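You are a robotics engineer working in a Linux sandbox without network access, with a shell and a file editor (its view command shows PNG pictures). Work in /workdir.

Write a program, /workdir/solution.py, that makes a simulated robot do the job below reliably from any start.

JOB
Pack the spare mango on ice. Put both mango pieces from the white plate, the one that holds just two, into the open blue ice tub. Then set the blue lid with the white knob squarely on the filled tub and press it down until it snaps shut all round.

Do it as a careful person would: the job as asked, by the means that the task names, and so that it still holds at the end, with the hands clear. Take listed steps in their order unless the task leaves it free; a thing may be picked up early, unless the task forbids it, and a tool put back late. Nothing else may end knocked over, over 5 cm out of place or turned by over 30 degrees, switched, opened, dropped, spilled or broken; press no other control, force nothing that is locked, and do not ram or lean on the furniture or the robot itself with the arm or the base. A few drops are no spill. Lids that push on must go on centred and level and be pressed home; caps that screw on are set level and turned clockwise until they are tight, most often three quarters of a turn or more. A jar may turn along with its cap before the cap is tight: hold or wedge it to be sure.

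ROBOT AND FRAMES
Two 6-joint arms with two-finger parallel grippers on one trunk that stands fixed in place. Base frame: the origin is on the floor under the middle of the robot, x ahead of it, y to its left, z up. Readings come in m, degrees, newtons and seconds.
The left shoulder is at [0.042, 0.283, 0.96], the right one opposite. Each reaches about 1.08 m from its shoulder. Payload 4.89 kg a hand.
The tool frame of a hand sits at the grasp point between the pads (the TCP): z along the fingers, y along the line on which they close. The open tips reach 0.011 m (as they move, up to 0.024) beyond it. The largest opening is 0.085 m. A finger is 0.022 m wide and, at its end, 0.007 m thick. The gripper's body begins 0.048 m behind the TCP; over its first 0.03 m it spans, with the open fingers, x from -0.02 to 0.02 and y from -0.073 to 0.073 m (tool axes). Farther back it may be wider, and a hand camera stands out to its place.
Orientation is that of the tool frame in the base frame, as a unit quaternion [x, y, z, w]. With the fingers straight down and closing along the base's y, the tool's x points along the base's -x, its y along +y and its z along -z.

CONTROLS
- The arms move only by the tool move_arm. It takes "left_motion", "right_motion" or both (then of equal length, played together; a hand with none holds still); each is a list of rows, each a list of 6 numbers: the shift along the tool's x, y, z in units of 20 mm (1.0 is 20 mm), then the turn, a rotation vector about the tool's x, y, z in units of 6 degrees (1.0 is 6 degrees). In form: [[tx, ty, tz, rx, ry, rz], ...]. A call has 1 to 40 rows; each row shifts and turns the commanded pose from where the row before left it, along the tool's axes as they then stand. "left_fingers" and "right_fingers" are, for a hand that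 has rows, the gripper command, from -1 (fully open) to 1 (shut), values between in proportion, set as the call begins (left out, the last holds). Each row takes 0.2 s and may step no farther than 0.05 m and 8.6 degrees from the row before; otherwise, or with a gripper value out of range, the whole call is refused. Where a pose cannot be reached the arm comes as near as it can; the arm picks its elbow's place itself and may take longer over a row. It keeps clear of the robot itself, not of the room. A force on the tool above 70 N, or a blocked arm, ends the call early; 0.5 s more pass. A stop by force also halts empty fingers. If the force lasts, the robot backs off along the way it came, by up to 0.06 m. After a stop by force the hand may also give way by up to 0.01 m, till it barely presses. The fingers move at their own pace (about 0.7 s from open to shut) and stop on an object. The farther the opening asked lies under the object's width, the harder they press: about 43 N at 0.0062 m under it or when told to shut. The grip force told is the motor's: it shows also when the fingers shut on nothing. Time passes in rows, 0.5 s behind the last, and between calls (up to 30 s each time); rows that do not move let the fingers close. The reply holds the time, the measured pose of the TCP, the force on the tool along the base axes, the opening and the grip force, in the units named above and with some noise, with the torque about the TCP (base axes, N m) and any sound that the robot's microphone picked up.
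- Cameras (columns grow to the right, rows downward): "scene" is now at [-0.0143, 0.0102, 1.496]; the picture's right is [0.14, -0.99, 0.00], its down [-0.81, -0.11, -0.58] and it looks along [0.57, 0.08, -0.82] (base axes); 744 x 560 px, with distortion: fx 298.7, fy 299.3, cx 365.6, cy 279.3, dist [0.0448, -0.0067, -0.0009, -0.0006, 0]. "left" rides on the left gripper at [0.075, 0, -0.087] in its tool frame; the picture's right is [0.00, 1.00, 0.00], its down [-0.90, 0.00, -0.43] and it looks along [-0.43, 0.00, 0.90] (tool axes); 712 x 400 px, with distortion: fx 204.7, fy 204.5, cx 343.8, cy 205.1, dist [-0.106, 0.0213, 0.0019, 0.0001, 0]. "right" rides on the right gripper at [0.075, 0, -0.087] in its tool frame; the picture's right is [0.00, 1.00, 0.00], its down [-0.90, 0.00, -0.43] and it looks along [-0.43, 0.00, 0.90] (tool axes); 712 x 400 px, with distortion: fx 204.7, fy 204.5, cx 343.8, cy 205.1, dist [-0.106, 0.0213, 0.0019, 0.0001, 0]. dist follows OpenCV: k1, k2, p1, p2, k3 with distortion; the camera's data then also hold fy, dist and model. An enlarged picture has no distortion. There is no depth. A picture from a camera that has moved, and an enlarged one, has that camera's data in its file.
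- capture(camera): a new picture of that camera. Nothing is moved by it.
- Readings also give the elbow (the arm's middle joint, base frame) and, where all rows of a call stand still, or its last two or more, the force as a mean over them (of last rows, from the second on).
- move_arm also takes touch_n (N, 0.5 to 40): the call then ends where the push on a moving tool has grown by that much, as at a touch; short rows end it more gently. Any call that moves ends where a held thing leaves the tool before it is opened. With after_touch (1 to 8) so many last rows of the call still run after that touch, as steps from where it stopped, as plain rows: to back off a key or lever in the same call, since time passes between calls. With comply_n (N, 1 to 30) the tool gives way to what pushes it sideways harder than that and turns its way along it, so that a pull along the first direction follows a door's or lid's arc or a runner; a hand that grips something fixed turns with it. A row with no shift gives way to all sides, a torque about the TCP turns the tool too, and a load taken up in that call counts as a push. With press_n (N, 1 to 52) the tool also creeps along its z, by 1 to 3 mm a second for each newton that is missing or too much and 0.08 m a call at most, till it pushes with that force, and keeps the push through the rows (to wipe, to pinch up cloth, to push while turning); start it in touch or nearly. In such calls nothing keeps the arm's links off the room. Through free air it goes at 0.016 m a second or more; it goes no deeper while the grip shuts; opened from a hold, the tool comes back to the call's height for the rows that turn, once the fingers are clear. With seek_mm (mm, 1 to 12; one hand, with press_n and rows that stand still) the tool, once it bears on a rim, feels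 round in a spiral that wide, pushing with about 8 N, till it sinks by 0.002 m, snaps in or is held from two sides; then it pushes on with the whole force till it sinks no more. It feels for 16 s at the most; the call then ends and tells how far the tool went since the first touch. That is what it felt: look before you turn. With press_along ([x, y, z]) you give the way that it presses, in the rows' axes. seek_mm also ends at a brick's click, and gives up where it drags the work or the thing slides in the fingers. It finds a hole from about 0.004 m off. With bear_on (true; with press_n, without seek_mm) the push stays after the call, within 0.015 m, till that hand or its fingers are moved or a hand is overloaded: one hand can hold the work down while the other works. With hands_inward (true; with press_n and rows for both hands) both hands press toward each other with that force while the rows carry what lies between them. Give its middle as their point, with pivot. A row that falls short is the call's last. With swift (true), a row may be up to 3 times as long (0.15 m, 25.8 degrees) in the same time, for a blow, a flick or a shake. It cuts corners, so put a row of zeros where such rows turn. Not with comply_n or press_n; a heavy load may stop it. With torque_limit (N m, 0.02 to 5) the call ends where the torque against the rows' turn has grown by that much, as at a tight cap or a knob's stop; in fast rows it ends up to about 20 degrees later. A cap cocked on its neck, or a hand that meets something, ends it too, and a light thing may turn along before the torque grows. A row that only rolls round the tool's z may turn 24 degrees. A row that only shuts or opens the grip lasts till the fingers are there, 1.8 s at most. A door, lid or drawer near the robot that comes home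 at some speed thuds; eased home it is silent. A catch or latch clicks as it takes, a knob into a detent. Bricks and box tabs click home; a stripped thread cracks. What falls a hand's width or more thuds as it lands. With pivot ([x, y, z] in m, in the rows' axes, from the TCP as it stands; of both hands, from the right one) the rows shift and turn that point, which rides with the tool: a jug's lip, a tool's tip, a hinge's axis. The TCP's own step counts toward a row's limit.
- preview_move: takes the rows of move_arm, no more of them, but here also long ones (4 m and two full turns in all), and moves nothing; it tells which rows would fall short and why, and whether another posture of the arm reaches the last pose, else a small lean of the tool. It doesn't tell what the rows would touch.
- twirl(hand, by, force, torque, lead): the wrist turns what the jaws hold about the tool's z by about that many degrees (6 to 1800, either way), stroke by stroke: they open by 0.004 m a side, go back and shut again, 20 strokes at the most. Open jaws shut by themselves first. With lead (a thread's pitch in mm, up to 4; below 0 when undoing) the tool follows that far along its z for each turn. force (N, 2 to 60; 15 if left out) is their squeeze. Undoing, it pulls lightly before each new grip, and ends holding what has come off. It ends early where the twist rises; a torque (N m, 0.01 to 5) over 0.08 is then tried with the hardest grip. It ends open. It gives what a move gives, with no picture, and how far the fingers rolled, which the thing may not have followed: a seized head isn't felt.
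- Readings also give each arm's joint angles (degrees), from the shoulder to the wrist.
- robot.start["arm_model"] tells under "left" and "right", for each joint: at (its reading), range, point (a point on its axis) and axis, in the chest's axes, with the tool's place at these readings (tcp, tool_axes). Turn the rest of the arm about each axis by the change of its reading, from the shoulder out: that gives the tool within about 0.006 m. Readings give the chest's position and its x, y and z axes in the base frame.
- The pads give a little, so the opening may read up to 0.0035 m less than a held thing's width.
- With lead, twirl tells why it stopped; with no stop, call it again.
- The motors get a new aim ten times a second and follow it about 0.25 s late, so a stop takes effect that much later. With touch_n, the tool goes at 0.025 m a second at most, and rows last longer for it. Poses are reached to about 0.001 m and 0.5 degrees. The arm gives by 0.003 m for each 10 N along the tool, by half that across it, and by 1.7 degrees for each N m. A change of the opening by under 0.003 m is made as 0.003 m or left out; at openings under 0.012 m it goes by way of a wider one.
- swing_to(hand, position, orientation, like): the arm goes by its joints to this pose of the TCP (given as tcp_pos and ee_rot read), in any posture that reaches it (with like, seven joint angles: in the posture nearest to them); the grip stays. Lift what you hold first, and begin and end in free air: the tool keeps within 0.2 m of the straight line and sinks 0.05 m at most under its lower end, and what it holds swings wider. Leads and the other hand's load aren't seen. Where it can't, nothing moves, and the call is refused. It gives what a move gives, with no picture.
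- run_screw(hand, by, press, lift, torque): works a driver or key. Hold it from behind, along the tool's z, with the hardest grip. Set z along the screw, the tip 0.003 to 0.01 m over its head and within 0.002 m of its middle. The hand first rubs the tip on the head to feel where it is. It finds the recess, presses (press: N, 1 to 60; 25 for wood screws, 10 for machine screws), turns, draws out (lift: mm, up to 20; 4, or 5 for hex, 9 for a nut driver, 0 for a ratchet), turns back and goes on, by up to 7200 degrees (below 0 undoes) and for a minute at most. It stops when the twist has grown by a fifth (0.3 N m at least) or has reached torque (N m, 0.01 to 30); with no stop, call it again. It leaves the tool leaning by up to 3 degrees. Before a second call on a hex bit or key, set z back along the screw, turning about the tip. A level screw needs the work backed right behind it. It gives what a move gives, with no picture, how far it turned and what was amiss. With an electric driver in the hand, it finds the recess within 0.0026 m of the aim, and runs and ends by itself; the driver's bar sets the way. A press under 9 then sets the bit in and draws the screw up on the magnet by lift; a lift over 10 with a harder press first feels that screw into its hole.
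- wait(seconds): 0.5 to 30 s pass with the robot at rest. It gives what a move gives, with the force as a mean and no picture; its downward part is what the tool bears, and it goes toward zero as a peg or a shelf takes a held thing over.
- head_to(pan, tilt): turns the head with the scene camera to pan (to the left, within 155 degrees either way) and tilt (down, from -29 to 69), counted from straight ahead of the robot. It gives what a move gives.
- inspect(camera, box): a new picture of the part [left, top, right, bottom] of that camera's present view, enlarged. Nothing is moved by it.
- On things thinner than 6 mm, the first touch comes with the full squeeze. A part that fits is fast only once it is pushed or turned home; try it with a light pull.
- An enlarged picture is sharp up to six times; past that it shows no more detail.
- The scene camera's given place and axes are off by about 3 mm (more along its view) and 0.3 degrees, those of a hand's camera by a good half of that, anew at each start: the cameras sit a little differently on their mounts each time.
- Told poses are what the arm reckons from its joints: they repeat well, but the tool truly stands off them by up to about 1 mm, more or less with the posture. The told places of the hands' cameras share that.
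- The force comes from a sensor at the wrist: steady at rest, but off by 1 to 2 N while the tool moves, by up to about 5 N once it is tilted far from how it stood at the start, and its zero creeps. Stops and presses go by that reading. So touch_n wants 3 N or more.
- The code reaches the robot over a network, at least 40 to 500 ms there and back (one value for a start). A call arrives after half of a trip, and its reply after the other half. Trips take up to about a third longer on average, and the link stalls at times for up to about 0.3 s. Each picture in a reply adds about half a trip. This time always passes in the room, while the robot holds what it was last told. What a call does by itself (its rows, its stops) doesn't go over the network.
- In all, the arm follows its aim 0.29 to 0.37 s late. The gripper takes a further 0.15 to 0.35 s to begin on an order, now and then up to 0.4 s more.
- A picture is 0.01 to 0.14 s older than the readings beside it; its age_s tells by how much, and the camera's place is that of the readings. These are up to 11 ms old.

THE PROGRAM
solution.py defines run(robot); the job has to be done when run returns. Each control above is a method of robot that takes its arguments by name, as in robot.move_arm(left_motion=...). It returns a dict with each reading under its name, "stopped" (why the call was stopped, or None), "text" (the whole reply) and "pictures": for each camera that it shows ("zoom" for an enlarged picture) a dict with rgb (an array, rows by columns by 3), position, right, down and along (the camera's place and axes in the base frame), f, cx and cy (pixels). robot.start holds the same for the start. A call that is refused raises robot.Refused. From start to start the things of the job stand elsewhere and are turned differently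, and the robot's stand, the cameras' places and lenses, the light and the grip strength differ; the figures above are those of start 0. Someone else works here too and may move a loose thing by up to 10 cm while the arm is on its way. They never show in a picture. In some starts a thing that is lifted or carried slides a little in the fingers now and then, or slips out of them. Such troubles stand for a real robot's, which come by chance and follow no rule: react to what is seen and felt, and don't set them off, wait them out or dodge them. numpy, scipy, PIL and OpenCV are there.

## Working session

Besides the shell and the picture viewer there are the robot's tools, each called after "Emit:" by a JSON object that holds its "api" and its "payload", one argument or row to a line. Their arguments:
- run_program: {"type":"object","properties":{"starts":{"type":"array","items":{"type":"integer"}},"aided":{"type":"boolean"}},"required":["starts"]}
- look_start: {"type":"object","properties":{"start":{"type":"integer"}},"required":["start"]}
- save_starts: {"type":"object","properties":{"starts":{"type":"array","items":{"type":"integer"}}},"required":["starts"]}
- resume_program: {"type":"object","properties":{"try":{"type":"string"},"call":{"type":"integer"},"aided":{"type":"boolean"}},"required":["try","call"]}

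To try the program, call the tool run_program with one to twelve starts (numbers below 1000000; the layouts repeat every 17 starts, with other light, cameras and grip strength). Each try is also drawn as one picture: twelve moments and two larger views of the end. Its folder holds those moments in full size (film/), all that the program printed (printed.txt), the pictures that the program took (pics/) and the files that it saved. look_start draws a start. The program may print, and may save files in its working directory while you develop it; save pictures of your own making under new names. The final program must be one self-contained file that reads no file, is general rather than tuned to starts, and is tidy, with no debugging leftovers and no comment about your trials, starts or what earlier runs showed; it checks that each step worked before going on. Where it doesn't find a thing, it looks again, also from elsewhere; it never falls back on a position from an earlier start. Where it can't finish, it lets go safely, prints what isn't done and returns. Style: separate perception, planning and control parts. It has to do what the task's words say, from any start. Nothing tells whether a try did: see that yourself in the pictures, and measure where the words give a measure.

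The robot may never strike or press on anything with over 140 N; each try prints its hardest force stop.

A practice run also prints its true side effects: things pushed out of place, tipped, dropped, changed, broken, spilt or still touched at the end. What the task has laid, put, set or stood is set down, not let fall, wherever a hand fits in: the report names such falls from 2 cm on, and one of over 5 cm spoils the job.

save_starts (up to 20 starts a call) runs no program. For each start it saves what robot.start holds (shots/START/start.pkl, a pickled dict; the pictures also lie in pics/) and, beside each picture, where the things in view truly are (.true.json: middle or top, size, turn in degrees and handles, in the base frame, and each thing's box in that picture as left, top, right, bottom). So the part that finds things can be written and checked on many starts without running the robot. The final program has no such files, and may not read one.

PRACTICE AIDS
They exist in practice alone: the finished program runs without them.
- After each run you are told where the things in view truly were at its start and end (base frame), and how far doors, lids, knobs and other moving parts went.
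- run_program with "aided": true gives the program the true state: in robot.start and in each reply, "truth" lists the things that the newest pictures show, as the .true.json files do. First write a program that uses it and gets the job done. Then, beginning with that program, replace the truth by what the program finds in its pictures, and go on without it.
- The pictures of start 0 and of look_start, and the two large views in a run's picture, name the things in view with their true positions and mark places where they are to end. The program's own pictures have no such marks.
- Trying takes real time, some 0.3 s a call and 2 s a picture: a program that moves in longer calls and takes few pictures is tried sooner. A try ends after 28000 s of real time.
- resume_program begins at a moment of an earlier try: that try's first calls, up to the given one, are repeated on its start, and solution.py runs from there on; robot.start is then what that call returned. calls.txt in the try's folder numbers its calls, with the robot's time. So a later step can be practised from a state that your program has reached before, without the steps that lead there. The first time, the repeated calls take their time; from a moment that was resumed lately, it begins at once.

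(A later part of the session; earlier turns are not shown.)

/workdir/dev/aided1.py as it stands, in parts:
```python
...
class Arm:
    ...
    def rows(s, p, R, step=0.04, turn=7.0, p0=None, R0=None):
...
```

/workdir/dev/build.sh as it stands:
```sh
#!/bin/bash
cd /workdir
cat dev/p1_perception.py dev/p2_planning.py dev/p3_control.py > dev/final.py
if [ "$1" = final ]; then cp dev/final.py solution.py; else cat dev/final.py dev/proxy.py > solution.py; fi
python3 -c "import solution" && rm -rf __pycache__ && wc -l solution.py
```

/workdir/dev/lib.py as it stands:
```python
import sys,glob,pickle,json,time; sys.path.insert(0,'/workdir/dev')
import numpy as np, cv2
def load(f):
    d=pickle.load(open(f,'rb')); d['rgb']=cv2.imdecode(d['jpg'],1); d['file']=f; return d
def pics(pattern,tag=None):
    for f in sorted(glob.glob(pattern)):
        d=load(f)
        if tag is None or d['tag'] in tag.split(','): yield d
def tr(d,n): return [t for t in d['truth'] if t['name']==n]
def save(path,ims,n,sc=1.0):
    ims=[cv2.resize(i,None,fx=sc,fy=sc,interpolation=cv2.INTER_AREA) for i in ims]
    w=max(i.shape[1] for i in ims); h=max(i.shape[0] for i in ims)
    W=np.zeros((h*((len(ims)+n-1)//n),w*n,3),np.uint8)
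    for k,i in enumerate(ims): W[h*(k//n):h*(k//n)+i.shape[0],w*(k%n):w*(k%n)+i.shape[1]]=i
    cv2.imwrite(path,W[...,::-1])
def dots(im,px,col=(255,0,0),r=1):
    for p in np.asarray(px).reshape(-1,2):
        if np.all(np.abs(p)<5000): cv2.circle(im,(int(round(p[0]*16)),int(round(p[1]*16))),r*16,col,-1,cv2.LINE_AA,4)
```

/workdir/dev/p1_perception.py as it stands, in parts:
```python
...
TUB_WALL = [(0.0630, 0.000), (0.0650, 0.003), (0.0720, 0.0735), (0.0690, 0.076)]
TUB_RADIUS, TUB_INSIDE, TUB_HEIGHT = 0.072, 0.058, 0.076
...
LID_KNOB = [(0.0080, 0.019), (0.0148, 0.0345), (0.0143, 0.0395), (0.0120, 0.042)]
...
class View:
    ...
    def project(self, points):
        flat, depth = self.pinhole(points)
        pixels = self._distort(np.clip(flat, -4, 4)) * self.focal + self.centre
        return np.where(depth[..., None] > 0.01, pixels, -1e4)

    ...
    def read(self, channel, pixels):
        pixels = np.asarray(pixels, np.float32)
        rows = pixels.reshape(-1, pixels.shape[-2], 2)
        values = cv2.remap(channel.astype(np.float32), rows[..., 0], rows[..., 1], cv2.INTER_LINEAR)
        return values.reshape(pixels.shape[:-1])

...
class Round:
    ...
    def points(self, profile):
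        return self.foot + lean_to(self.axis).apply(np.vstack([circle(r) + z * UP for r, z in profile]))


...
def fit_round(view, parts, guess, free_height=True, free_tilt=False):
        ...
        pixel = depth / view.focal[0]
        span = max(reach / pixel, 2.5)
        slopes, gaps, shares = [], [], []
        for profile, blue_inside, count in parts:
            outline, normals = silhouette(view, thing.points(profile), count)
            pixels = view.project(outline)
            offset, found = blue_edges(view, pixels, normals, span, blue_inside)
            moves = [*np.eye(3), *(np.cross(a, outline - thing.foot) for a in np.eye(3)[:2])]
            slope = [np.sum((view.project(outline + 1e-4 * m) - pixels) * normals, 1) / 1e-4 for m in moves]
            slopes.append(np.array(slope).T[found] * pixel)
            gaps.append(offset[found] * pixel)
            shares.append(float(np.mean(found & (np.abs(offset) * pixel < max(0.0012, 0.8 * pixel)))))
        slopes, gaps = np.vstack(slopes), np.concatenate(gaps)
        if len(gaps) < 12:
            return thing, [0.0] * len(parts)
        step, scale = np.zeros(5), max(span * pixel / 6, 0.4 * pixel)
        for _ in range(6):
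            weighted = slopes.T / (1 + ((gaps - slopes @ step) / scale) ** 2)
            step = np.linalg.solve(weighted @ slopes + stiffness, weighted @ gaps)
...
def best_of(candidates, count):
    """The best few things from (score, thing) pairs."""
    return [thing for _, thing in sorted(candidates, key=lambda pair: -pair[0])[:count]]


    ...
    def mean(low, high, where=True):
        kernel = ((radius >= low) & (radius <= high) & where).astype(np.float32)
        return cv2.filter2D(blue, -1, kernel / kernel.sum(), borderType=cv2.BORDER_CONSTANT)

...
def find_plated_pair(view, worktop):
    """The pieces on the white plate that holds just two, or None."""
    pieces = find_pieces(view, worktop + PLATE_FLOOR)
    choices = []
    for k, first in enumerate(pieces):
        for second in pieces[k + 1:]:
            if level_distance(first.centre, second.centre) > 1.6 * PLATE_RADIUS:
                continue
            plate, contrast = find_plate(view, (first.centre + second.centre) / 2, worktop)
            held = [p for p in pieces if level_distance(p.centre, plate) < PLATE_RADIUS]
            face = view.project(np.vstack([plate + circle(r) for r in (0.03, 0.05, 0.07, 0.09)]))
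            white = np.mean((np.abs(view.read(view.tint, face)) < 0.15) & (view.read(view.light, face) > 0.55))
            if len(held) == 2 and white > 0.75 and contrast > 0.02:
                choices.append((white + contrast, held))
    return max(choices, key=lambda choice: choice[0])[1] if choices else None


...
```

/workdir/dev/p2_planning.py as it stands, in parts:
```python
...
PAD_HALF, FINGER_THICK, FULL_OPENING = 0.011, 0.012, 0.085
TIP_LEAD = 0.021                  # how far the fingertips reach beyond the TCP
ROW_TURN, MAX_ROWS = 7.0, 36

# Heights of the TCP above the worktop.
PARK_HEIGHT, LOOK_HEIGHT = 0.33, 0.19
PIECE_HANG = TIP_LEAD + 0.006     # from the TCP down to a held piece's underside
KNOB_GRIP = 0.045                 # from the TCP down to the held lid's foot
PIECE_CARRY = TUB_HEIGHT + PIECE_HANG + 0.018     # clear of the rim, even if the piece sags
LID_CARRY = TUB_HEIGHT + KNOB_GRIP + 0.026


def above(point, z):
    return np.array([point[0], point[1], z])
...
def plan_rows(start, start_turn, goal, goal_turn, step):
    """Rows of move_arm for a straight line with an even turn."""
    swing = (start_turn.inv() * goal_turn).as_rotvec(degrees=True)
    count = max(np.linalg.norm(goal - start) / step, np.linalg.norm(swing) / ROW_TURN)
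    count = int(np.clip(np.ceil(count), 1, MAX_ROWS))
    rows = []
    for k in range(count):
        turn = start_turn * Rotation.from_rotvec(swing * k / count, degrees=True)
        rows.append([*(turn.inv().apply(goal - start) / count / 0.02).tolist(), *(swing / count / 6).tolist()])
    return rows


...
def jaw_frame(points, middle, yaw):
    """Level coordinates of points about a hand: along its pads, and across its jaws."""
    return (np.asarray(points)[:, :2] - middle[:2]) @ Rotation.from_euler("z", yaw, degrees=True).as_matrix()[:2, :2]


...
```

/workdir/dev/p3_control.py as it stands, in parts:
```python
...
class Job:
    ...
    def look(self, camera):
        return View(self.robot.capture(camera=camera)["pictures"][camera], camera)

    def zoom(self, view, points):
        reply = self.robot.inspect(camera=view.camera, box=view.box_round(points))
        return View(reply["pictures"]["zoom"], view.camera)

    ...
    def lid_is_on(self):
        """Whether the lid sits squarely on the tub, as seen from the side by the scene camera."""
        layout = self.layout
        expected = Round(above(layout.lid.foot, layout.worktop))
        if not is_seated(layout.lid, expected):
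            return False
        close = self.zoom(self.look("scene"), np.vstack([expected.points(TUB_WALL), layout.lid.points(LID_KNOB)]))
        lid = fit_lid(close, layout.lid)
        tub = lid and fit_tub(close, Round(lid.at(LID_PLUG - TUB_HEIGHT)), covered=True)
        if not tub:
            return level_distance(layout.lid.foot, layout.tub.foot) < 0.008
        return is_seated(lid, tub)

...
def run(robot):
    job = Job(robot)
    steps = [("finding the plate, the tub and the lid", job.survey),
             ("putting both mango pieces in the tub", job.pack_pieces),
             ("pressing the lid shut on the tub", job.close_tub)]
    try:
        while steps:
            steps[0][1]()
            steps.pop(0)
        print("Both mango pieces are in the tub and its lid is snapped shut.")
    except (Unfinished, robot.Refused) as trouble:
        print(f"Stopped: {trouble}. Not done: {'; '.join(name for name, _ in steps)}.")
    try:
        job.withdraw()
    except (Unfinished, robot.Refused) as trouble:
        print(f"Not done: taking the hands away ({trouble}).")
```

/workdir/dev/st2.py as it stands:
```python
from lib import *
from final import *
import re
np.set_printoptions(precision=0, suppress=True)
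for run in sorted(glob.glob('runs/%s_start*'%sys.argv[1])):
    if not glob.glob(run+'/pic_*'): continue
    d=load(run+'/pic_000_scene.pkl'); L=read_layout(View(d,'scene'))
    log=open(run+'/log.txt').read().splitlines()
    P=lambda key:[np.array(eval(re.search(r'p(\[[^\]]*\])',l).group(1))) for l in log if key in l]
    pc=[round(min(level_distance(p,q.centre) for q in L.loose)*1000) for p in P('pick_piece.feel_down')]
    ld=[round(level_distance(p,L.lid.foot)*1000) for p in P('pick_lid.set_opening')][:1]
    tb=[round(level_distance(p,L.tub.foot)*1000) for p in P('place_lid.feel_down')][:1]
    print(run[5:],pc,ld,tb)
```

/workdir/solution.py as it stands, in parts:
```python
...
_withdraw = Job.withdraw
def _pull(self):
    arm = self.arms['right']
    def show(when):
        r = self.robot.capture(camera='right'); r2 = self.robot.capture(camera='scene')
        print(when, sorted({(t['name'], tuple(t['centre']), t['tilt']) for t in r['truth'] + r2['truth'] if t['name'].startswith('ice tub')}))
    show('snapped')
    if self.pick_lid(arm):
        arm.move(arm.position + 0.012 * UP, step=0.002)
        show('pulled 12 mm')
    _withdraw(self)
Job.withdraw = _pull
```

Emit:
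{"api": "run_program", "payload": {
  "starts": [43,48],
  "aided": true
}}

```text
start 43: the program crashed; ended at 183 s after 129 calls; force stops 0; side effects: none; picture: runs/021_start43/film.png
truly, at the start (base frame, m): mango piece middle [0.608, 0.101, 0.867], turned -91.0 degrees; ice tub middle [0.58, -0.121, 0.888], turned -107.0 degrees; mango piece middle [0.61, 0.16, 0.867], turned -90.0 degrees; ice tub lid middle [0.61, -0.3, 0.871], turned -90.0 degrees; drinking glass middle [0.79, -0.32, 0.912], turned -50.0 degrees; drinking glass middle [0.8, -0.45, 0.912], turned -30.0 degrees; mango piece middle [0.895, 0.232, 1.126], turned -67.0 degrees; side plate middle [0.61, 0.13, 0.86], turned -90.0 degrees; mango piece middle [0.907, 0.26, 1.17], turned -100.0 degrees; drinking glass middle [0.775, -0.2, 0.912], turned -70.0 degrees; mango piece middle [0.918, 0.241, 1.109], turned 113.0 degrees; mango piece middle [0.931, 0.254, 1.156], turned -106.0 degrees; mango piece middle [0.936, 0.244, 1.164], turned 124.0 degrees; blender speed dial middle [0.845, 0.25, 0.936], turned to 0.0 degrees (shut 0.0, open 120.0); clear filler cap middle [0.94, 0.25, 1.243], turned 123.0 degrees; blender lid middle [0.94, 0.25, 1.234], turned 123.0 degrees
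truly, at the end (base frame, m): mango piece middle [0.559, -0.122, 0.891], turned 11.0 degrees; ice tub middle [0.58, -0.121, 0.888], turned -107.0 degrees; mango piece middle [0.601, -0.106, 0.892], turned 28.0 degrees; ice tub lid middle [0.58, -0.121, 0.943], turned -90.0 degrees; ice cube middle [0.568, -0.085, 0.87], turned 109.0 degrees; ice cube middle [0.569, -0.158, 0.87], turned -107.0 degrees; ice cube middle [0.611, -0.143, 0.87], turned -35.0 degrees; drinking glass middle [0.785, -0.08, 0.912], turned -90.0 degrees; drinking glass middle [0.775, -0.2, 0.912], turned -70.0 degrees; side plate middle [0.61, 0.13, 0.86], turned -90.0 degrees; drinking glass middle [0.79, -0.32, 0.912], turned -50.0 degrees; tea strainer middle [0.785, 0.075, 0.874], turned 78.0 degrees; drinking glass middle [0.8, -0.45, 0.912], turned -30.0 degrees
truly, parts that move: blender speed dial turns from 0 (shut) to 120 (open) degrees: 0 at the start, 0 to 0 on the way, 0 at the end; pulse button slides from 0 (shut) to 3 (open) mm: -0 at the start, -0 to -0 on the way, -0 at the end; left counter cupboard door turns from 0 (shut) to 108 (open) degrees: 0 at the start, 0 to 0 on the way, 0 at the end; right counter cupboard door turns from 0 (shut) to 108 (open) degrees: 0 at the start, 0 to 0 on the way, 0 at the end
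Both mango pieces are in the tub and its lid is snapped shut.
Traceback (most recent call last):
  File "solution.py", line 1076, in run
    _run(p)
    ~~~~^^^
  File "solution.py", line 1028, in run
    job.withdraw()
    ~~~~~~~~~~~~^^
  File "solution.py", line 1085, in _pull
    show('snapped')
    ~~~~^^^^^^^^^^^
  File "solution.py", line 1083, in show
    r = self.robot.capture(camera='right'); r2 = self.robot.capture(camera='scene')
  File "solution.py", line 1071, in f
    r = getattr(s._r, name)(**kw); s.n += 1; s.note(name, kw, r); return r
                                             ~~~~~~^^^^^^^^^^^^^
  File "solution.py", line 1043, in note
    k = max([i for i, n in enumerate(st) if n in ('survey', 'pack_pieces', 'close_tub', 'withdraw')] + [len(st) - 1] * (name == 'start'))
ValueError: max() iterable argument is empty

start 48: the program crashed; ended at 188 s after 124 calls; force stops 0; side effects: none; picture: runs/021_start48/film.png
truly, at the start (base frame, m): mango piece middle [0.558, 0.201, 0.867], turned -91.0 degrees; ice tub middle [0.508, 0.018, 0.888], turned -145.0 degrees; mango piece middle [0.56, 0.26, 0.867], turned -90.0 degrees; side plate middle [0.56, 0.23, 0.86], turned -90.0 degrees; ice cube middle [0.519, -0.018, 0.87], turned -73.0 degrees; ice tub lid middle [0.56, -0.2, 0.871], turned -90.0 degrees; ice cube middle [0.52, 0.054, 0.87], turned 71.0 degrees; blender lid middle [0.89, 0.35, 1.234], turned 123.0 degrees; tea strainer middle [0.735, 0.175, 0.874], turned 78.0 degrees; blender jar middle [0.877, 0.37, 1.116], turned 123.0 degrees; blender speed dial middle [0.795, 0.35, 0.936], turned to 0.0 degrees (shut 0.0, open 120.0); drinking glass middle [0.725, -0.1, 0.912], turned -70.0 degrees; mango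 piece middle [0.915, 0.355, 1.169], turned -93.0 degrees; spoon middle [0.715, 0.39, 0.859], turned -84.0 degrees; drinking glass middle [0.74, -0.22, 0.912], turned -50.0 degrees; drinking glass middle [0.735, 0.02, 0.912], turned -90.0 degrees
truly, at the end (base frame, m): mango piece middle [0.49, 0.007, 0.891], turned 39.0 degrees; ice tub middle [0.508, 0.018, 0.888], turned -145.0 degrees; mango piece middle [0.52, 0.041, 0.892], turned 56.0 degrees; ice tub lid middle [0.508, 0.018, 0.943], turned -89.0 degrees; ice cube middle [0.519, -0.018, 0.87], turned -73.0 degrees; ice cube middle [0.478, 0.041, 0.87], turned 143.0 degrees; ice cube middle [0.546, 0.018, 0.87], turned -1.0 degrees; drinking glass middle [0.735, 0.02, 0.912], turned -90.0 degrees; side plate middle [0.56, 0.23, 0.86], turned -90.0 degrees; drinking glass middle [0.725, -0.1, 0.912], turned -70.0 degrees; tea strainer middle [0.735, 0.175, 0.874], turned 78.0 degrees; drinking glass middle [0.74, -0.22, 0.912], turned -50.0 degrees; spoon middle [0.715, 0.39, 0.859], turned -84.0 degrees
truly, parts that move: blender speed dial turns from 0 (shut) to 120 (open) degrees: 0 at the start, 0 to 0 on the way, 0 at the end; pulse button slides from 0 (shut) to 3 (open) mm: -0 at the start, -0 to -0 on the way, -0 at the end; left counter cupboard door turns from 0 (shut) to 108 (open) degrees: 0 at the start, 0 to 0 on the way, 0 at the end; right counter cupboard door turns from 0 (shut) to 108 (open) degrees: 0 at the start, 0 to 0 on the way, 0 at the end
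Both mango pieces are in the tub and its lid is snapped shut.
Traceback (most recent call last):
  File "solution.py", line 1076, in run
    _run(p)
    ~~~~^^^
  File "solution.py", line 1028, in run
    job.withdraw()
    ~~~~~~~~~~~~^^
  File "solution.py", line 1085, in _pull
    show('snapped')
    ~~~~^^^^^^^^^^^
  File "solution.py", line 1083, in show
    r = self.robot.capture(camera='right'); r2 = self.robot.capture(camera='scene')
  File "solution.py", line 1071, in f
    r = getattr(s._r, name)(**kw); s.n += 1; s.note(name, kw, r); return r
                                             ~~~~~~^^^^^^^^^^^^^
  File "solution.py", line 1043, in note
    k = max([i for i, n in enumerate(st) if n in ('survey', 'pack_pieces', 'close_tub', 'withdraw')] + [len(st) - 1] * (name == 'start'))
ValueError: max() iterable argument is empty
```

```bash
cd /workdir && sed -i 's/^def _pull(self):/def withdraw(self):/; s/^Job.withdraw = _pull/Job.withdraw = withdraw/' solution.py && tail -14 solution.py && python3 dev/st2.py '0[12][5-9]' | tr '\n' ';' | cut -c1-2000
```

```text
    print('calls', p.n, 'clock', p.clock)

_withdraw = Job.withdraw
def withdraw(self):
    arm = self.arms['right']
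    def show(when):
        r = self.robot.capture(camera='right'); r2 = self.robot.capture(camera='scene')
        print(when, sorted({(t['name'], tuple(t['centre']), t['tilt']) for t in r['truth'] + r2['truth'] if t['name'].startswith('ice tub')}))
    show('snapped')
    if self.pick_lid(arm):
        arm.move(arm.position + 0.012 * UP, step=0.002)
        show('pulled 12 mm')
    _withdraw(self)
Job.withdraw = withdraw
015_start101 [2, 5] [2] [0];015_start102 [10, 7] [9] [12];015_start103 [4, 2] [7] [5];015_start104 [3, 1] [4] [4];015_start105 [4, 2] [3] [2];015_start106 [2, 6] [3] [3];015_start107 [8, 5] [12] [11];015_start108 [5, 5] [6] [7];015_start109 [9, 6] [13] [8];015_start110 [9, 6] [8] [6];015_start111 [7, 3] [9] [7];015_start112 [6, 3] [11] [10];016_start10222 [5, 3] [11] [7];016_start11223 [9, 7] [13] [9];016_start1214 [5, 10] [3] [4];016_start12224 [8, 6] [9] [5];016_start213 [6, 4] [5] [7];016_start3215 [5, 2] [9] [7];016_start4216 [10, 8] [16] [12];016_start5217 [12, 11] [13] [12];016_start6218 [5, 5] [8] [3];016_start7219 [4, 7] [2] [2];016_start8220 [5, 3] [10] [6];016_start9221 [9, 6] [12] [10];017_start8220 [5, 3] [10] [5];018_start24 [10, 6, 7] [9] [8];018_start25 [7, 40, 6] [7] [6];019_start26 [4, 119, 4] [4] [4];019_start27 [4, 3, 92] [2] [2];019_start28 [9, 9] [5] [6];019_start29 [7, 9] [5] [6];019_start30 [3, 7] [2] [2];019_start31 [3, 3] [6] [5];019_start32 [8, 7] [10] [9];019_start33 [9, 5] [12] [11];019_start34 [4, 4] [6] [5];019_start35 [5, 6] [8] [7];
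```

Emit:
{"api": "run_program", "payload": {
  "starts": [48],
  "aided": true
}}

```text
start 48: the program ran to its end; ended at 212 s after 139 calls; force stops 0; side effects: none; picture: runs/022_start48/film.png
truly, at the start (base frame, m): mango piece middle [0.558, 0.201, 0.867], turned -91.0 degrees; ice tub middle [0.508, 0.018, 0.888], turned -145.0 degrees; mango piece middle [0.56, 0.26, 0.867], turned -90.0 degrees; side plate middle [0.56, 0.23, 0.86], turned -90.0 degrees; ice cube middle [0.519, -0.018, 0.87], turned -73.0 degrees; ice tub lid middle [0.56, -0.2, 0.871], turned -90.0 degrees; ice cube middle [0.52, 0.054, 0.87], turned 71.0 degrees; blender lid middle [0.89, 0.35, 1.234], turned 123.0 degrees; tea strainer middle [0.735, 0.175, 0.874], turned 78.0 degrees; blender jar middle [0.877, 0.37, 1.116], turned 123.0 degrees; blender speed dial middle [0.795, 0.35, 0.936], turned to 0.0 degrees (shut 0.0, open 120.0); drinking glass middle [0.725, -0.1, 0.912], turned -70.0 degrees; mango piece middle [0.915, 0.355, 1.169], turned -93.0 degrees; spoon middle [0.715, 0.39, 0.859], turned -84.0 degrees; drinking glass middle [0.74, -0.22, 0.912], turned -50.0 degrees; drinking glass middle [0.735, 0.02, 0.912], turned -90.0 degrees
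truly, at the end (base frame, m): mango piece middle [0.491, 0.004, 0.891], turned 39.0 degrees; ice tub middle [0.509, 0.015, 0.888], turned -145.0 degrees; mango piece middle [0.523, 0.04, 0.892], turned 56.0 degrees; side plate middle [0.56, 0.23, 0.86], turned -90.0 degrees
truly, parts that move: blender speed dial turns from 0 (shut) to 120 (open) degrees: 0 at the start, 0 to 0 on the way, 0 at the end; pulse button slides from 0 (shut) to 3 (open) mm: -0 at the start, -0 to -0 on the way, -0 at the end; left counter cupboard door turns from 0 (shut) to 108 (open) degrees: 0 at the start, 0 to 0 on the way, 0 at the end; right counter cupboard door turns from 0 (shut) to 108 (open) degrees: 0 at the start, 0 to 0 on the way, 0 at the end
Both mango pieces are in the tub and its lid is snapped shut.
snapped [('ice tub', (0.508, 0.017, 0.888), 0), ('ice tub lid', (0.508, 0.017, 0.943), 0)]
pulled 12 mm [('ice tub', (0.508, 0.015, 0.9), 0), ('ice tub lid', (0.508, 0.015, 0.955), 0)]
calls 139 clock 212.1
```

```bash
cd /workdir && python3 - <<'E'
def edit(f,pairs):
    p=open(f).read()
    for a,b in pairs:
        assert p.count(a)==1,(p.count(a),a)
        p=p.replace(a,b)
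    open(f,'w').write(p)
edit('dev/p1_perception.py',[
('''            slope = [np.sum((view.project(outline + 1e-4 * m) - pixels) * normals, 1) / 1e-4 for m in moves]
            slopes.append(np.array(slope).T[found] * pixel)
''','''            slope = [np.sum((view.project(outline + 1e-4 * m) - pixels) * normals, 1) for m in moves]
            slopes.append(np.array(slope).T[found] * pixel / 1e-4)
'''),
('''            white = np.mean((np.abs(view.read(view.tint, face)) < 0.15) & (view.read(view.light, face) > 0.55))
''','''            tint, light = view.read(view.tint, face), view.read(view.light, face)
            white = np.mean((np.abs(tint) < 0.15) & (light > 0.55))
'''),
('''                choices.append((white + contrast, held))
    return max(choices, key=lambda choice: choice[0])[1] if choices else None
''','''                choices.append((white + contrast, held))
    return best_of(choices, 1)[0] if choices else None
'''),
])
edit('dev/p2_planning.py',[
('''    return (np.asarray(points)[:, :2] - middle[:2]) @ Rotation.from_euler("z", yaw, degrees=True).as_matrix()[:2, :2]
''','''    return Rotation.from_euler("z", -yaw, degrees=True).apply(np.asarray(points) - middle)[:, :2]
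'''),
('''        rows.append([*(turn.inv().apply(goal - start) / count / 0.02).tolist(), *(swing / count / 6).tolist()])
''','''        row = np.concatenate([turn.inv().apply(goal - start) / SHIFT_UNIT, swing / TURN_UNIT]) / count
        rows.append(row.tolist())
'''),
('''ROW_TURN, MAX_ROWS = 7.0, 36
''','''SHIFT_UNIT, TURN_UNIT = 0.02, 6.0
ROW_TURN, MAX_ROWS = 7.0, 36
'''),
('''# Heights of the TCP above the worktop.
PARK_HEIGHT, LOOK_HEIGHT = 0.33, 0.19
PIECE_HANG = TIP_LEAD + 0.006     # from the TCP down to a held piece's underside
KNOB_GRIP = 0.045                 # from the TCP down to the held lid's foot
PIECE_CARRY = TUB_HEIGHT + PIECE_HANG + 0.018     # clear of the rim, even if the piece sags
''','''PIECE_HANG = TIP_LEAD + 0.006     # from the TCP down to a held piece's underside
KNOB_GRIP = 0.045                 # from the TCP down to the held lid's foot

# Heights of the TCP above the worktop. What is carried clears the tub's rim even if it sags.
PARK_HEIGHT, LOOK_HEIGHT = 0.33, 0.19
PIECE_CARRY = TUB_HEIGHT + PIECE_HANG + 0.018
'''),
('''TIP_LEAD = 0.021                  # how far the fingertips reach beyond the TCP
SHIFT_UNIT, TURN_UNIT = 0.02, 6.0
ROW_TURN, MAX_ROWS = 7.0, 36

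''','''SHIFT_UNIT, TURN_UNIT = 0.02, 6.0
ROW_TURN, MAX_ROWS = 7.0, 36

TIP_LEAD = 0.021                  # how far the fingertips reach beyond the TCP
'''),
])
edit('dev/p3_control.py',[
('''        close = self.zoom(self.look("scene"), np.vstack([expected.points(TUB_WALL), layout.lid.points(LID_KNOB)]))
''','''        both = np.vstack([expected.points(TUB_WALL), layout.lid.points(LID_KNOB)])
        close = self.zoom(self.look("scene"), both)
'''),
('''    except (Unfinished, robot.Refused) as trouble:
        print(f"Stopped''','''    except Exception as trouble:    # whatever went wrong, the hands still let go and withdraw
        print(f"Stopped'''),
])
E
dev/build.sh final; awk 'length>108{print FILENAME": "FNR": "length}' solution.py; python3 -m pyflakes solution.py 2>&1 | head; for c in $(grep -oE '\b[A-Z][A-Z_]{2,}\b' solution.py | sort | uniq -c | awk '$1==1{print $2}'); do echo once $c; done; sed -n '/^class Job/,$p' solution.py
```

```text
1035 solution.py
python3.13: No module named pyflakes
once BORDER_CONSTANT
once CHAIN_APPROX_NONE
once INTER_LINEAR
once MORPH_CLOSE
once RETR_EXTERNAL
class Job:
    """The steps of the job, each checked before the next begins."""

    def __init__(self, robot):
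        self.robot = robot
        self.arms = {side: Arm(robot, side) for side in ("left", "right")}
        self.layout = None

    # ---- Looking

    def look(self, camera):
        return View(self.robot.capture(camera=camera)["pictures"][camera], camera)

    def zoom(self, view, points):
        reply = self.robot.inspect(camera=view.camera, box=view.box_round(points))
        return View(reply["pictures"]["zoom"], view.camera)

    def other_views(self):
        """The scene as it is, then with the hands aside and the head turned, then from the hands."""
        yield self.look("scene")
        free = [arm for arm in self.arms.values() if arm.taken_from is None]
        for arm in free:
            self.park(arm)
        for pan, tilt in HEAD_POSES:
            self.robot.head_to(pan=pan, tilt=tilt)
            yield self.look("scene")
        self.robot.head_to(pan=HEAD_POSES[0][0], tilt=HEAD_POSES[0][1])
        for arm in free:
            home = arm.position
            for share in (0.7, 0.2):
                arm.travel(home * [1.25, share, 1], hand_turn())
                yield self.look(arm.side)
            self.park(arm)

    def search(self, name, find):
        """Look from one place after another till find(view) gives something."""
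        for view in self.other_views():
            found = find(view)
            if found:
                return found
        raise Unfinished(f"{name} could not be found")

    def survey(self):
        first = View(self.robot.start["pictures"]["scene"], "scene")
        self.layout = read_layout(first) or self.search("the plate, the tub or the lid", read_layout)

    def look_down_on(self, arm, name, thing, find):
        """Bring the hand over the tub or the lid, following it if it has moved. Returns it and the view."""
        for _ in range(TRIES):
            arm.travel(above(thing.foot, self.layout.worktop + LOOK_HEIGHT), hand_turn(), FULL_OPENING)
            view = self.look(arm.side)
            thing = find(view) or self.search(name, find)
            if level_distance(thing.foot, arm.position) < 0.02:
                return thing, view
        raise Unfinished(f"{name} does not stay in view")

    def measure_tub(self, view, tub):
        """The tub from an enlarged picture, and that picture."""
        close = self.zoom(view, tub.points(TUB_WALL))
        return fit_tub(close, tub), close

    def measure_lid(self, view, lid):
        return fit_lid(self.zoom(view, lid.points(LID_DISC + LID_KNOB)), lid)

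    def tub_in(self, view):
        return find_tub(view, self.layout.worktop, self.layout.tub)

    def lid_in(self, view):
        return find_lid(view, self.layout.worktop, self.layout.tub)

    def loose_in(self, view):
        return find_loose_pieces(view, self.layout)

    # ---- Arms

    def park(self, arm):
        z = self.layout.worktop + PARK_HEIGHT if self.layout else arm.position[2]
        arm.travel(park_place(arm.side, z), hand_turn(), FULL_OPENING)

    def take_arm(self, point):
        """The arm for a thing at that point, with the other one out of its way."""
        side = side_for(point, self.layout.tub)
        self.park(self.arms["right" if side == "left" else "left"])
        return self.arms[side]

    def withdraw(self):
        """Set down whatever is still held where it was taken, and take both hands away."""
        for arm in self.arms.values():
            if arm.taken_from is not None:
                position, turn = arm.taken_from
                carry_z = max(position[2], self.layout.worktop + LID_CARRY)
                arm.travel(above(position, carry_z), turn)
                arm.feel_down(position[2] - 0.005)
                arm.let_go()
        if self.layout:
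            for arm in sorted(self.arms.values(), key=lambda arm: arm.position[2]):
                self.park(arm)

    # ---- The mango pieces

    def pack_pieces(self):
        arm = self.take_arm(self.layout.loose[0].centre)
        for _ in range(2 * TRIES):
            packed, ice = self.look_into_tub(arm)
            if len(packed) >= 2:
                return
            if self.pick_piece(arm):
                self.place_piece(arm, *plan_spot(self.layout.tub, packed, ice))
        raise Unfinished("the pieces would not stay in the fingers")

    def look_into_tub(self, arm):
        """Measure the tub, and with it the worktop's height; returns the pieces and the ice in it."""
        for _ in range(TRIES):
            self.layout.tub, view = self.look_down_on(arm, "the open tub", self.layout.tub, self.tub_in)
            tub, close = self.measure_tub(view, self.layout.tub)
            if tub is not None:
                self.layout.tub, self.layout.worktop = tub, tub.foot[2]
                self.layout.loose = self.loose_in(view) or self.layout.loose
                return find_packed_pieces(close, tub), find_ice(close, tub)
        raise Unfinished("the inside of the tub could not be seen")

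    def aim_at_piece(self, arm):
        """Bring the hand over the loose piece nearest to the tub; returns the grasp for it."""
        layout = self.layout

        def nearest(pieces, point):
            return min(pieces, key=lambda piece: level_distance(piece.centre, point))

        point, yaw = nearest(layout.loose, layout.tub.foot).centre, 0.0
        for _ in range(TRIES):
            arm.travel(above(point, layout.worktop + LOOK_HEIGHT), hand_turn(yaw))
            view = self.look(arm.side)
            layout.loose = self.loose_in(view) or self.search("a mango piece", self.loose_in)
            piece = nearest(layout.loose, point)
            neighbours = [other for other in layout.loose if other is not piece]
            aimed = level_distance(piece.centre, arm.position) < 0.015
            if aimed:
                close = self.loose_in(self.zoom(view, piece.centre + circle(0.035)))
                piece = nearest(close or [piece], piece.centre)
            grasp = plan_grasp(piece, neighbours, layout.tub, arm.yaw)
            if grasp is None:
                raise Unfinished("a mango piece lies where the fingers do not fit")
            if aimed and abs(grasp.yaw - arm.yaw) < 12:
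                return grasp
            point, yaw = grasp.point, grasp.yaw
        raise Unfinished("the hand could not be aimed at a mango piece")

    def piece_in_jaws(self, arm, view, width):
        return yellow_across_jaws(view, arm.position, arm.turn, width) > 0.55

    def holds_piece(self, arm, view):
        """Whether the piece is still in the jaws; if it is not, they open."""
        if not self.piece_in_jaws(arm, view, arm.opening):
            arm.let_go()
        return arm.taken_from is not None

    def pick_piece(self, arm):
        """Take up one piece. Returns whether the hand holds it."""
        last_touch = np.inf
        for _ in range(TRIES):
            grasp = self.aim_at_piece(arm)
            touch_z = self.layout.worktop + PLATE_FLOOR + TIP_LEAD
            arm.move(above(grasp.point, touch_z + PIECE_HEIGHT + 0.012), hand_turn(grasp.yaw),
                     opening=grasp.opening)
            seen = self.loose_in(self.look(arm.side))
            if not any(level_distance(piece.centre, grasp.point) < 0.008 for piece in seen):
                continue
            arm.feel_down(touch_z - PLATE_FLOOR - 0.015)
            if arm.position[2] > touch_z + 0.012 and abs(arm.position[2] - last_touch) > 0.004:
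                last_touch = arm.position[2]    # maybe on the piece itself: aim again
                continue
            arm.move(arm.position + (PIECE_HANG - TIP_LEAD) * UP)
            pose = arm.position, arm.turn
            if self.piece_in_jaws(arm, self.look(arm.side), grasp.width) and arm.pinch(grasp.width):
                arm.taken_from = pose
                return True
            arm.set_opening(grasp.opening)
        return False

    def place_piece(self, arm, offset, yaw):
        """Lay the held piece on the ice, at that offset from the tub's middle."""
        layout = self.layout
        carry_z = layout.worktop + PIECE_CARRY
        resting_z = min(arm.taken_from[0][2] - PLATE_FLOOR, layout.worktop + PIECE_HANG + 0.006)
        for _ in range(TRIES):
            lifted = arm.rise(carry_z, GENTLE)
            if not self.holds_piece(arm, self.look(arm.side)):
                return
            if not lifted:
                continue
            arm.hop(above(layout.tub.foot + offset, resting_z + TUB_HEIGHT), hand_turn(yaw), carry_z)
            view = self.look(arm.side)
            if not self.holds_piece(arm, view):
                return
            layout.tub = self.tub_in(view) or self.search("the open tub", self.tub_in)
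            if level_distance(layout.tub.foot + offset, arm.position) > 0.005:
                continue
            arm.feel_down(resting_z + ICE_HEIGHT - 0.002)
            if arm.position[2] < resting_z + ICE_HEIGHT + 0.025:
                arm.let_go()
                arm.rise(layout.worktop + LOOK_HEIGHT, GENTLE)
                return
        raise Unfinished("a mango piece could not be lowered into the tub")

    # ---- The lid

    def close_tub(self):
        arm = self.take_arm(self.layout.lid.foot)
        for _ in range(2 * TRIES):
            self.look_at_lid(arm)
            if self.lid_is_on():
                if not self.touch_knob(arm):
                    continue
                snapped = self.press_lid(arm)
                self.look_at_lid(arm)
                if snapped and self.lid_is_on():
                    return
                if snapped:
                    raise Unfinished("the lid snapped, but does not look square on the tub")
            if self.pick_lid(arm):
                self.place_lid(arm)
        raise Unfinished("the lid did not snap shut")

    def look_at_lid(self, arm):
        lid, view = self.look_down_on(arm, "the lid", self.layout.lid, self.lid_in)
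        self.layout.lid = self.measure_lid(view, lid) or lid

    def lid_is_on(self):
        """Whether the lid sits squarely on the tub, as seen from the side by the scene camera."""
        layout = self.layout
        expected = Round(above(layout.lid.foot, layout.worktop))
        if not is_seated(layout.lid, expected):
            return False
        both = np.vstack([expected.points(TUB_WALL), layout.lid.points(LID_KNOB)])
        close = self.zoom(self.look("scene"), both)
        lid = fit_lid(close, layout.lid)
        tub = lid and fit_tub(close, Round(lid.at(LID_PLUG - TUB_HEIGHT)), covered=True)
        if not tub:
            return level_distance(layout.lid.foot, layout.tub.foot) < 0.008
        return is_seated(lid, tub)

    def reach_knob(self, arm, opening):
        """Bring the fingertips just over the knob. Returns whether the lid is still there."""
        lid = self.layout.lid
        arm.move(lid.at(LID_HEIGHT + TIP_LEAD + 0.015), hand_turn(axis=lid.axis if lid.tilt > 3 else UP),
                 opening=opening)
        now = fit_lid(self.look(arm.side), lid)
        return now is not None and level_distance(now.foot, lid.foot) < 0.004

    def holds_knob(self, arm):
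        return abs(arm.opening - 2 * LID_KNOB[1][0]) < 0.006

    def pick_lid(self, arm):
        """Take the lid by its knob. Returns whether the hand holds it."""
        if not self.reach_knob(arm, 0.06):
            return False
        lid = self.layout.lid
        if not arm.move(lid.at(KNOB_GRIP), step=0.004, touch_n=TOUCH):
            if np.linalg.norm(arm.position - lid.at(KNOB_GRIP)) > 0.008:
                return False
            arm.move(arm.position + 0.008 * lid.axis)
        arm.set_opening(0.0)
        if not self.holds_knob(arm):
            arm.set_opening(0.06)
            return False
        arm.taken_from = arm.position, arm.turn
        return True

    def carry_lid(self, arm, position, turn):
        """Move the held lid to a pose. Returns whether it is still held."""
        arm.move(position, turn, step=GENTLE)
        if arm.stopped:
            arm.set_opening(0.0)
        if not self.holds_knob(arm):
            self.layout.lid = Round(above(arm.position, self.layout.worktop))
            arm.let_go()
        return arm.taken_from is not None

    def held_lid(self, arm, view):
        guess = Round(arm.position + arm.turn.apply([0, 0, KNOB_GRIP]), arm.turn.apply([0, 0, -1]))
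        return self.measure_lid(view, guess)

    def tub_from_head(self):
        """The tub as the scene camera sees it, or None."""
        view = self.look("scene")
        return fit_tub(self.zoom(view, self.layout.tub.points(TUB_WALL)), self.layout.tub, covered=True)

    def place_lid(self, arm):
        """Set the held lid on the tub, both measured by the hand's own camera."""
        layout = self.layout
        carry_z = layout.worktop + LID_CARRY
        beside = np.array([-0.02, 0.15 if arm.side == "left" else -0.15, 0])
        for _ in range(TRIES):
            if not (self.carry_lid(arm, above(arm.position, carry_z), arm.turn)
                    and self.carry_lid(arm, above(layout.tub.foot + beside, carry_z), hand_turn())):
                return
            view = self.look(arm.side)
            layout.tub = self.tub_in(view) or self.search("the open tub", self.tub_in)
            if level_distance(layout.tub.foot + beside, arm.position) > 0.025:
                continue
            before = self.tub_from_head()
            tub, _ = self.measure_tub(view, layout.tub)
            if tub is None:
                continue
            layout.tub, seat = tub, tub.at(TUB_HEIGHT - LID_PLUG)
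            if not self.carry_lid(arm, above(seat, carry_z), arm.turn):
                return
            lid = self.held_lid(arm, self.look(arm.side))
            after = self.tub_from_head()
            if lid is None or (before and not (after and level_distance(before.foot, after.foot) < 0.005)):
                continue
            position, turn = plan_lid_pose(arm.position, arm.turn, lid, seat)
            if not self.carry_lid(arm, position + 0.014 * UP, turn):
                return
            if arm.feel_down(position[2] - 0.005):
                layout.lid = Round(seat)
                arm.let_go()
                return
        raise Unfinished("the lid could not be set on the tub")

    def touch_knob(self, arm):
        """Set the shut fingertips on the knob. Returns whether they bear on it."""
        knob_top = self.layout.lid.at(LID_HEIGHT)[2]
        return self.reach_knob(arm, 0.0) and arm.feel_down(knob_top + TIP_LEAD - 0.012)

    def press_lid(self, arm):
        """Press harder and harder till the lid is heard to snap or has sunk. Returns whether it did."""
        before = arm.press(8)
        for force in (20, 30, 40, 52):
            arm.press(force)
            if any("snap" in sound for sound in arm.sounds):
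                return True
        return before - arm.press(8) > 0.0007


def run(robot):
    job = Job(robot)
    steps = [("finding the plate, the tub and the lid", job.survey),
             ("putting both mango pieces in the tub", job.pack_pieces),
             ("pressing the lid shut on the tub", job.close_tub)]
    try:
        while steps:
            steps[0][1]()
            steps.pop(0)
        print("Both mango pieces are in the tub and its lid is snapped shut.")
    except Exception as trouble:    # whatever went wrong, the hands still let go and withdraw
        print(f"Stopped: {trouble}. Not done: {'; '.join(name for name, _ in steps)}.")
    try:
        job.withdraw()
    except (Unfinished, robot.Refused) as trouble:
        print(f"Not done: taking the hands away ({trouble}).")
```

```bash
cd /workdir; ls; wc -l solution.py dev/final.py; cmp solution.py dev/final.py && echo same; cat dev/build.sh
```

```text
dev
pics
runs
shots
solution.py
start0
summ.py
 1035 solution.py
 1035 dev/final.py
 2070 total
same
#!/bin/bash
cd /workdir
cat dev/p1_perception.py dev/p2_planning.py dev/p3_control.py > dev/final.py
if [ "$1" = final ]; then cp dev/final.py solution.py; else cat dev/final.py dev/proxy.py > solution.py; fi
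python3 -c "import solution" && rm -rf __pycache__ && wc -l solution.py
```

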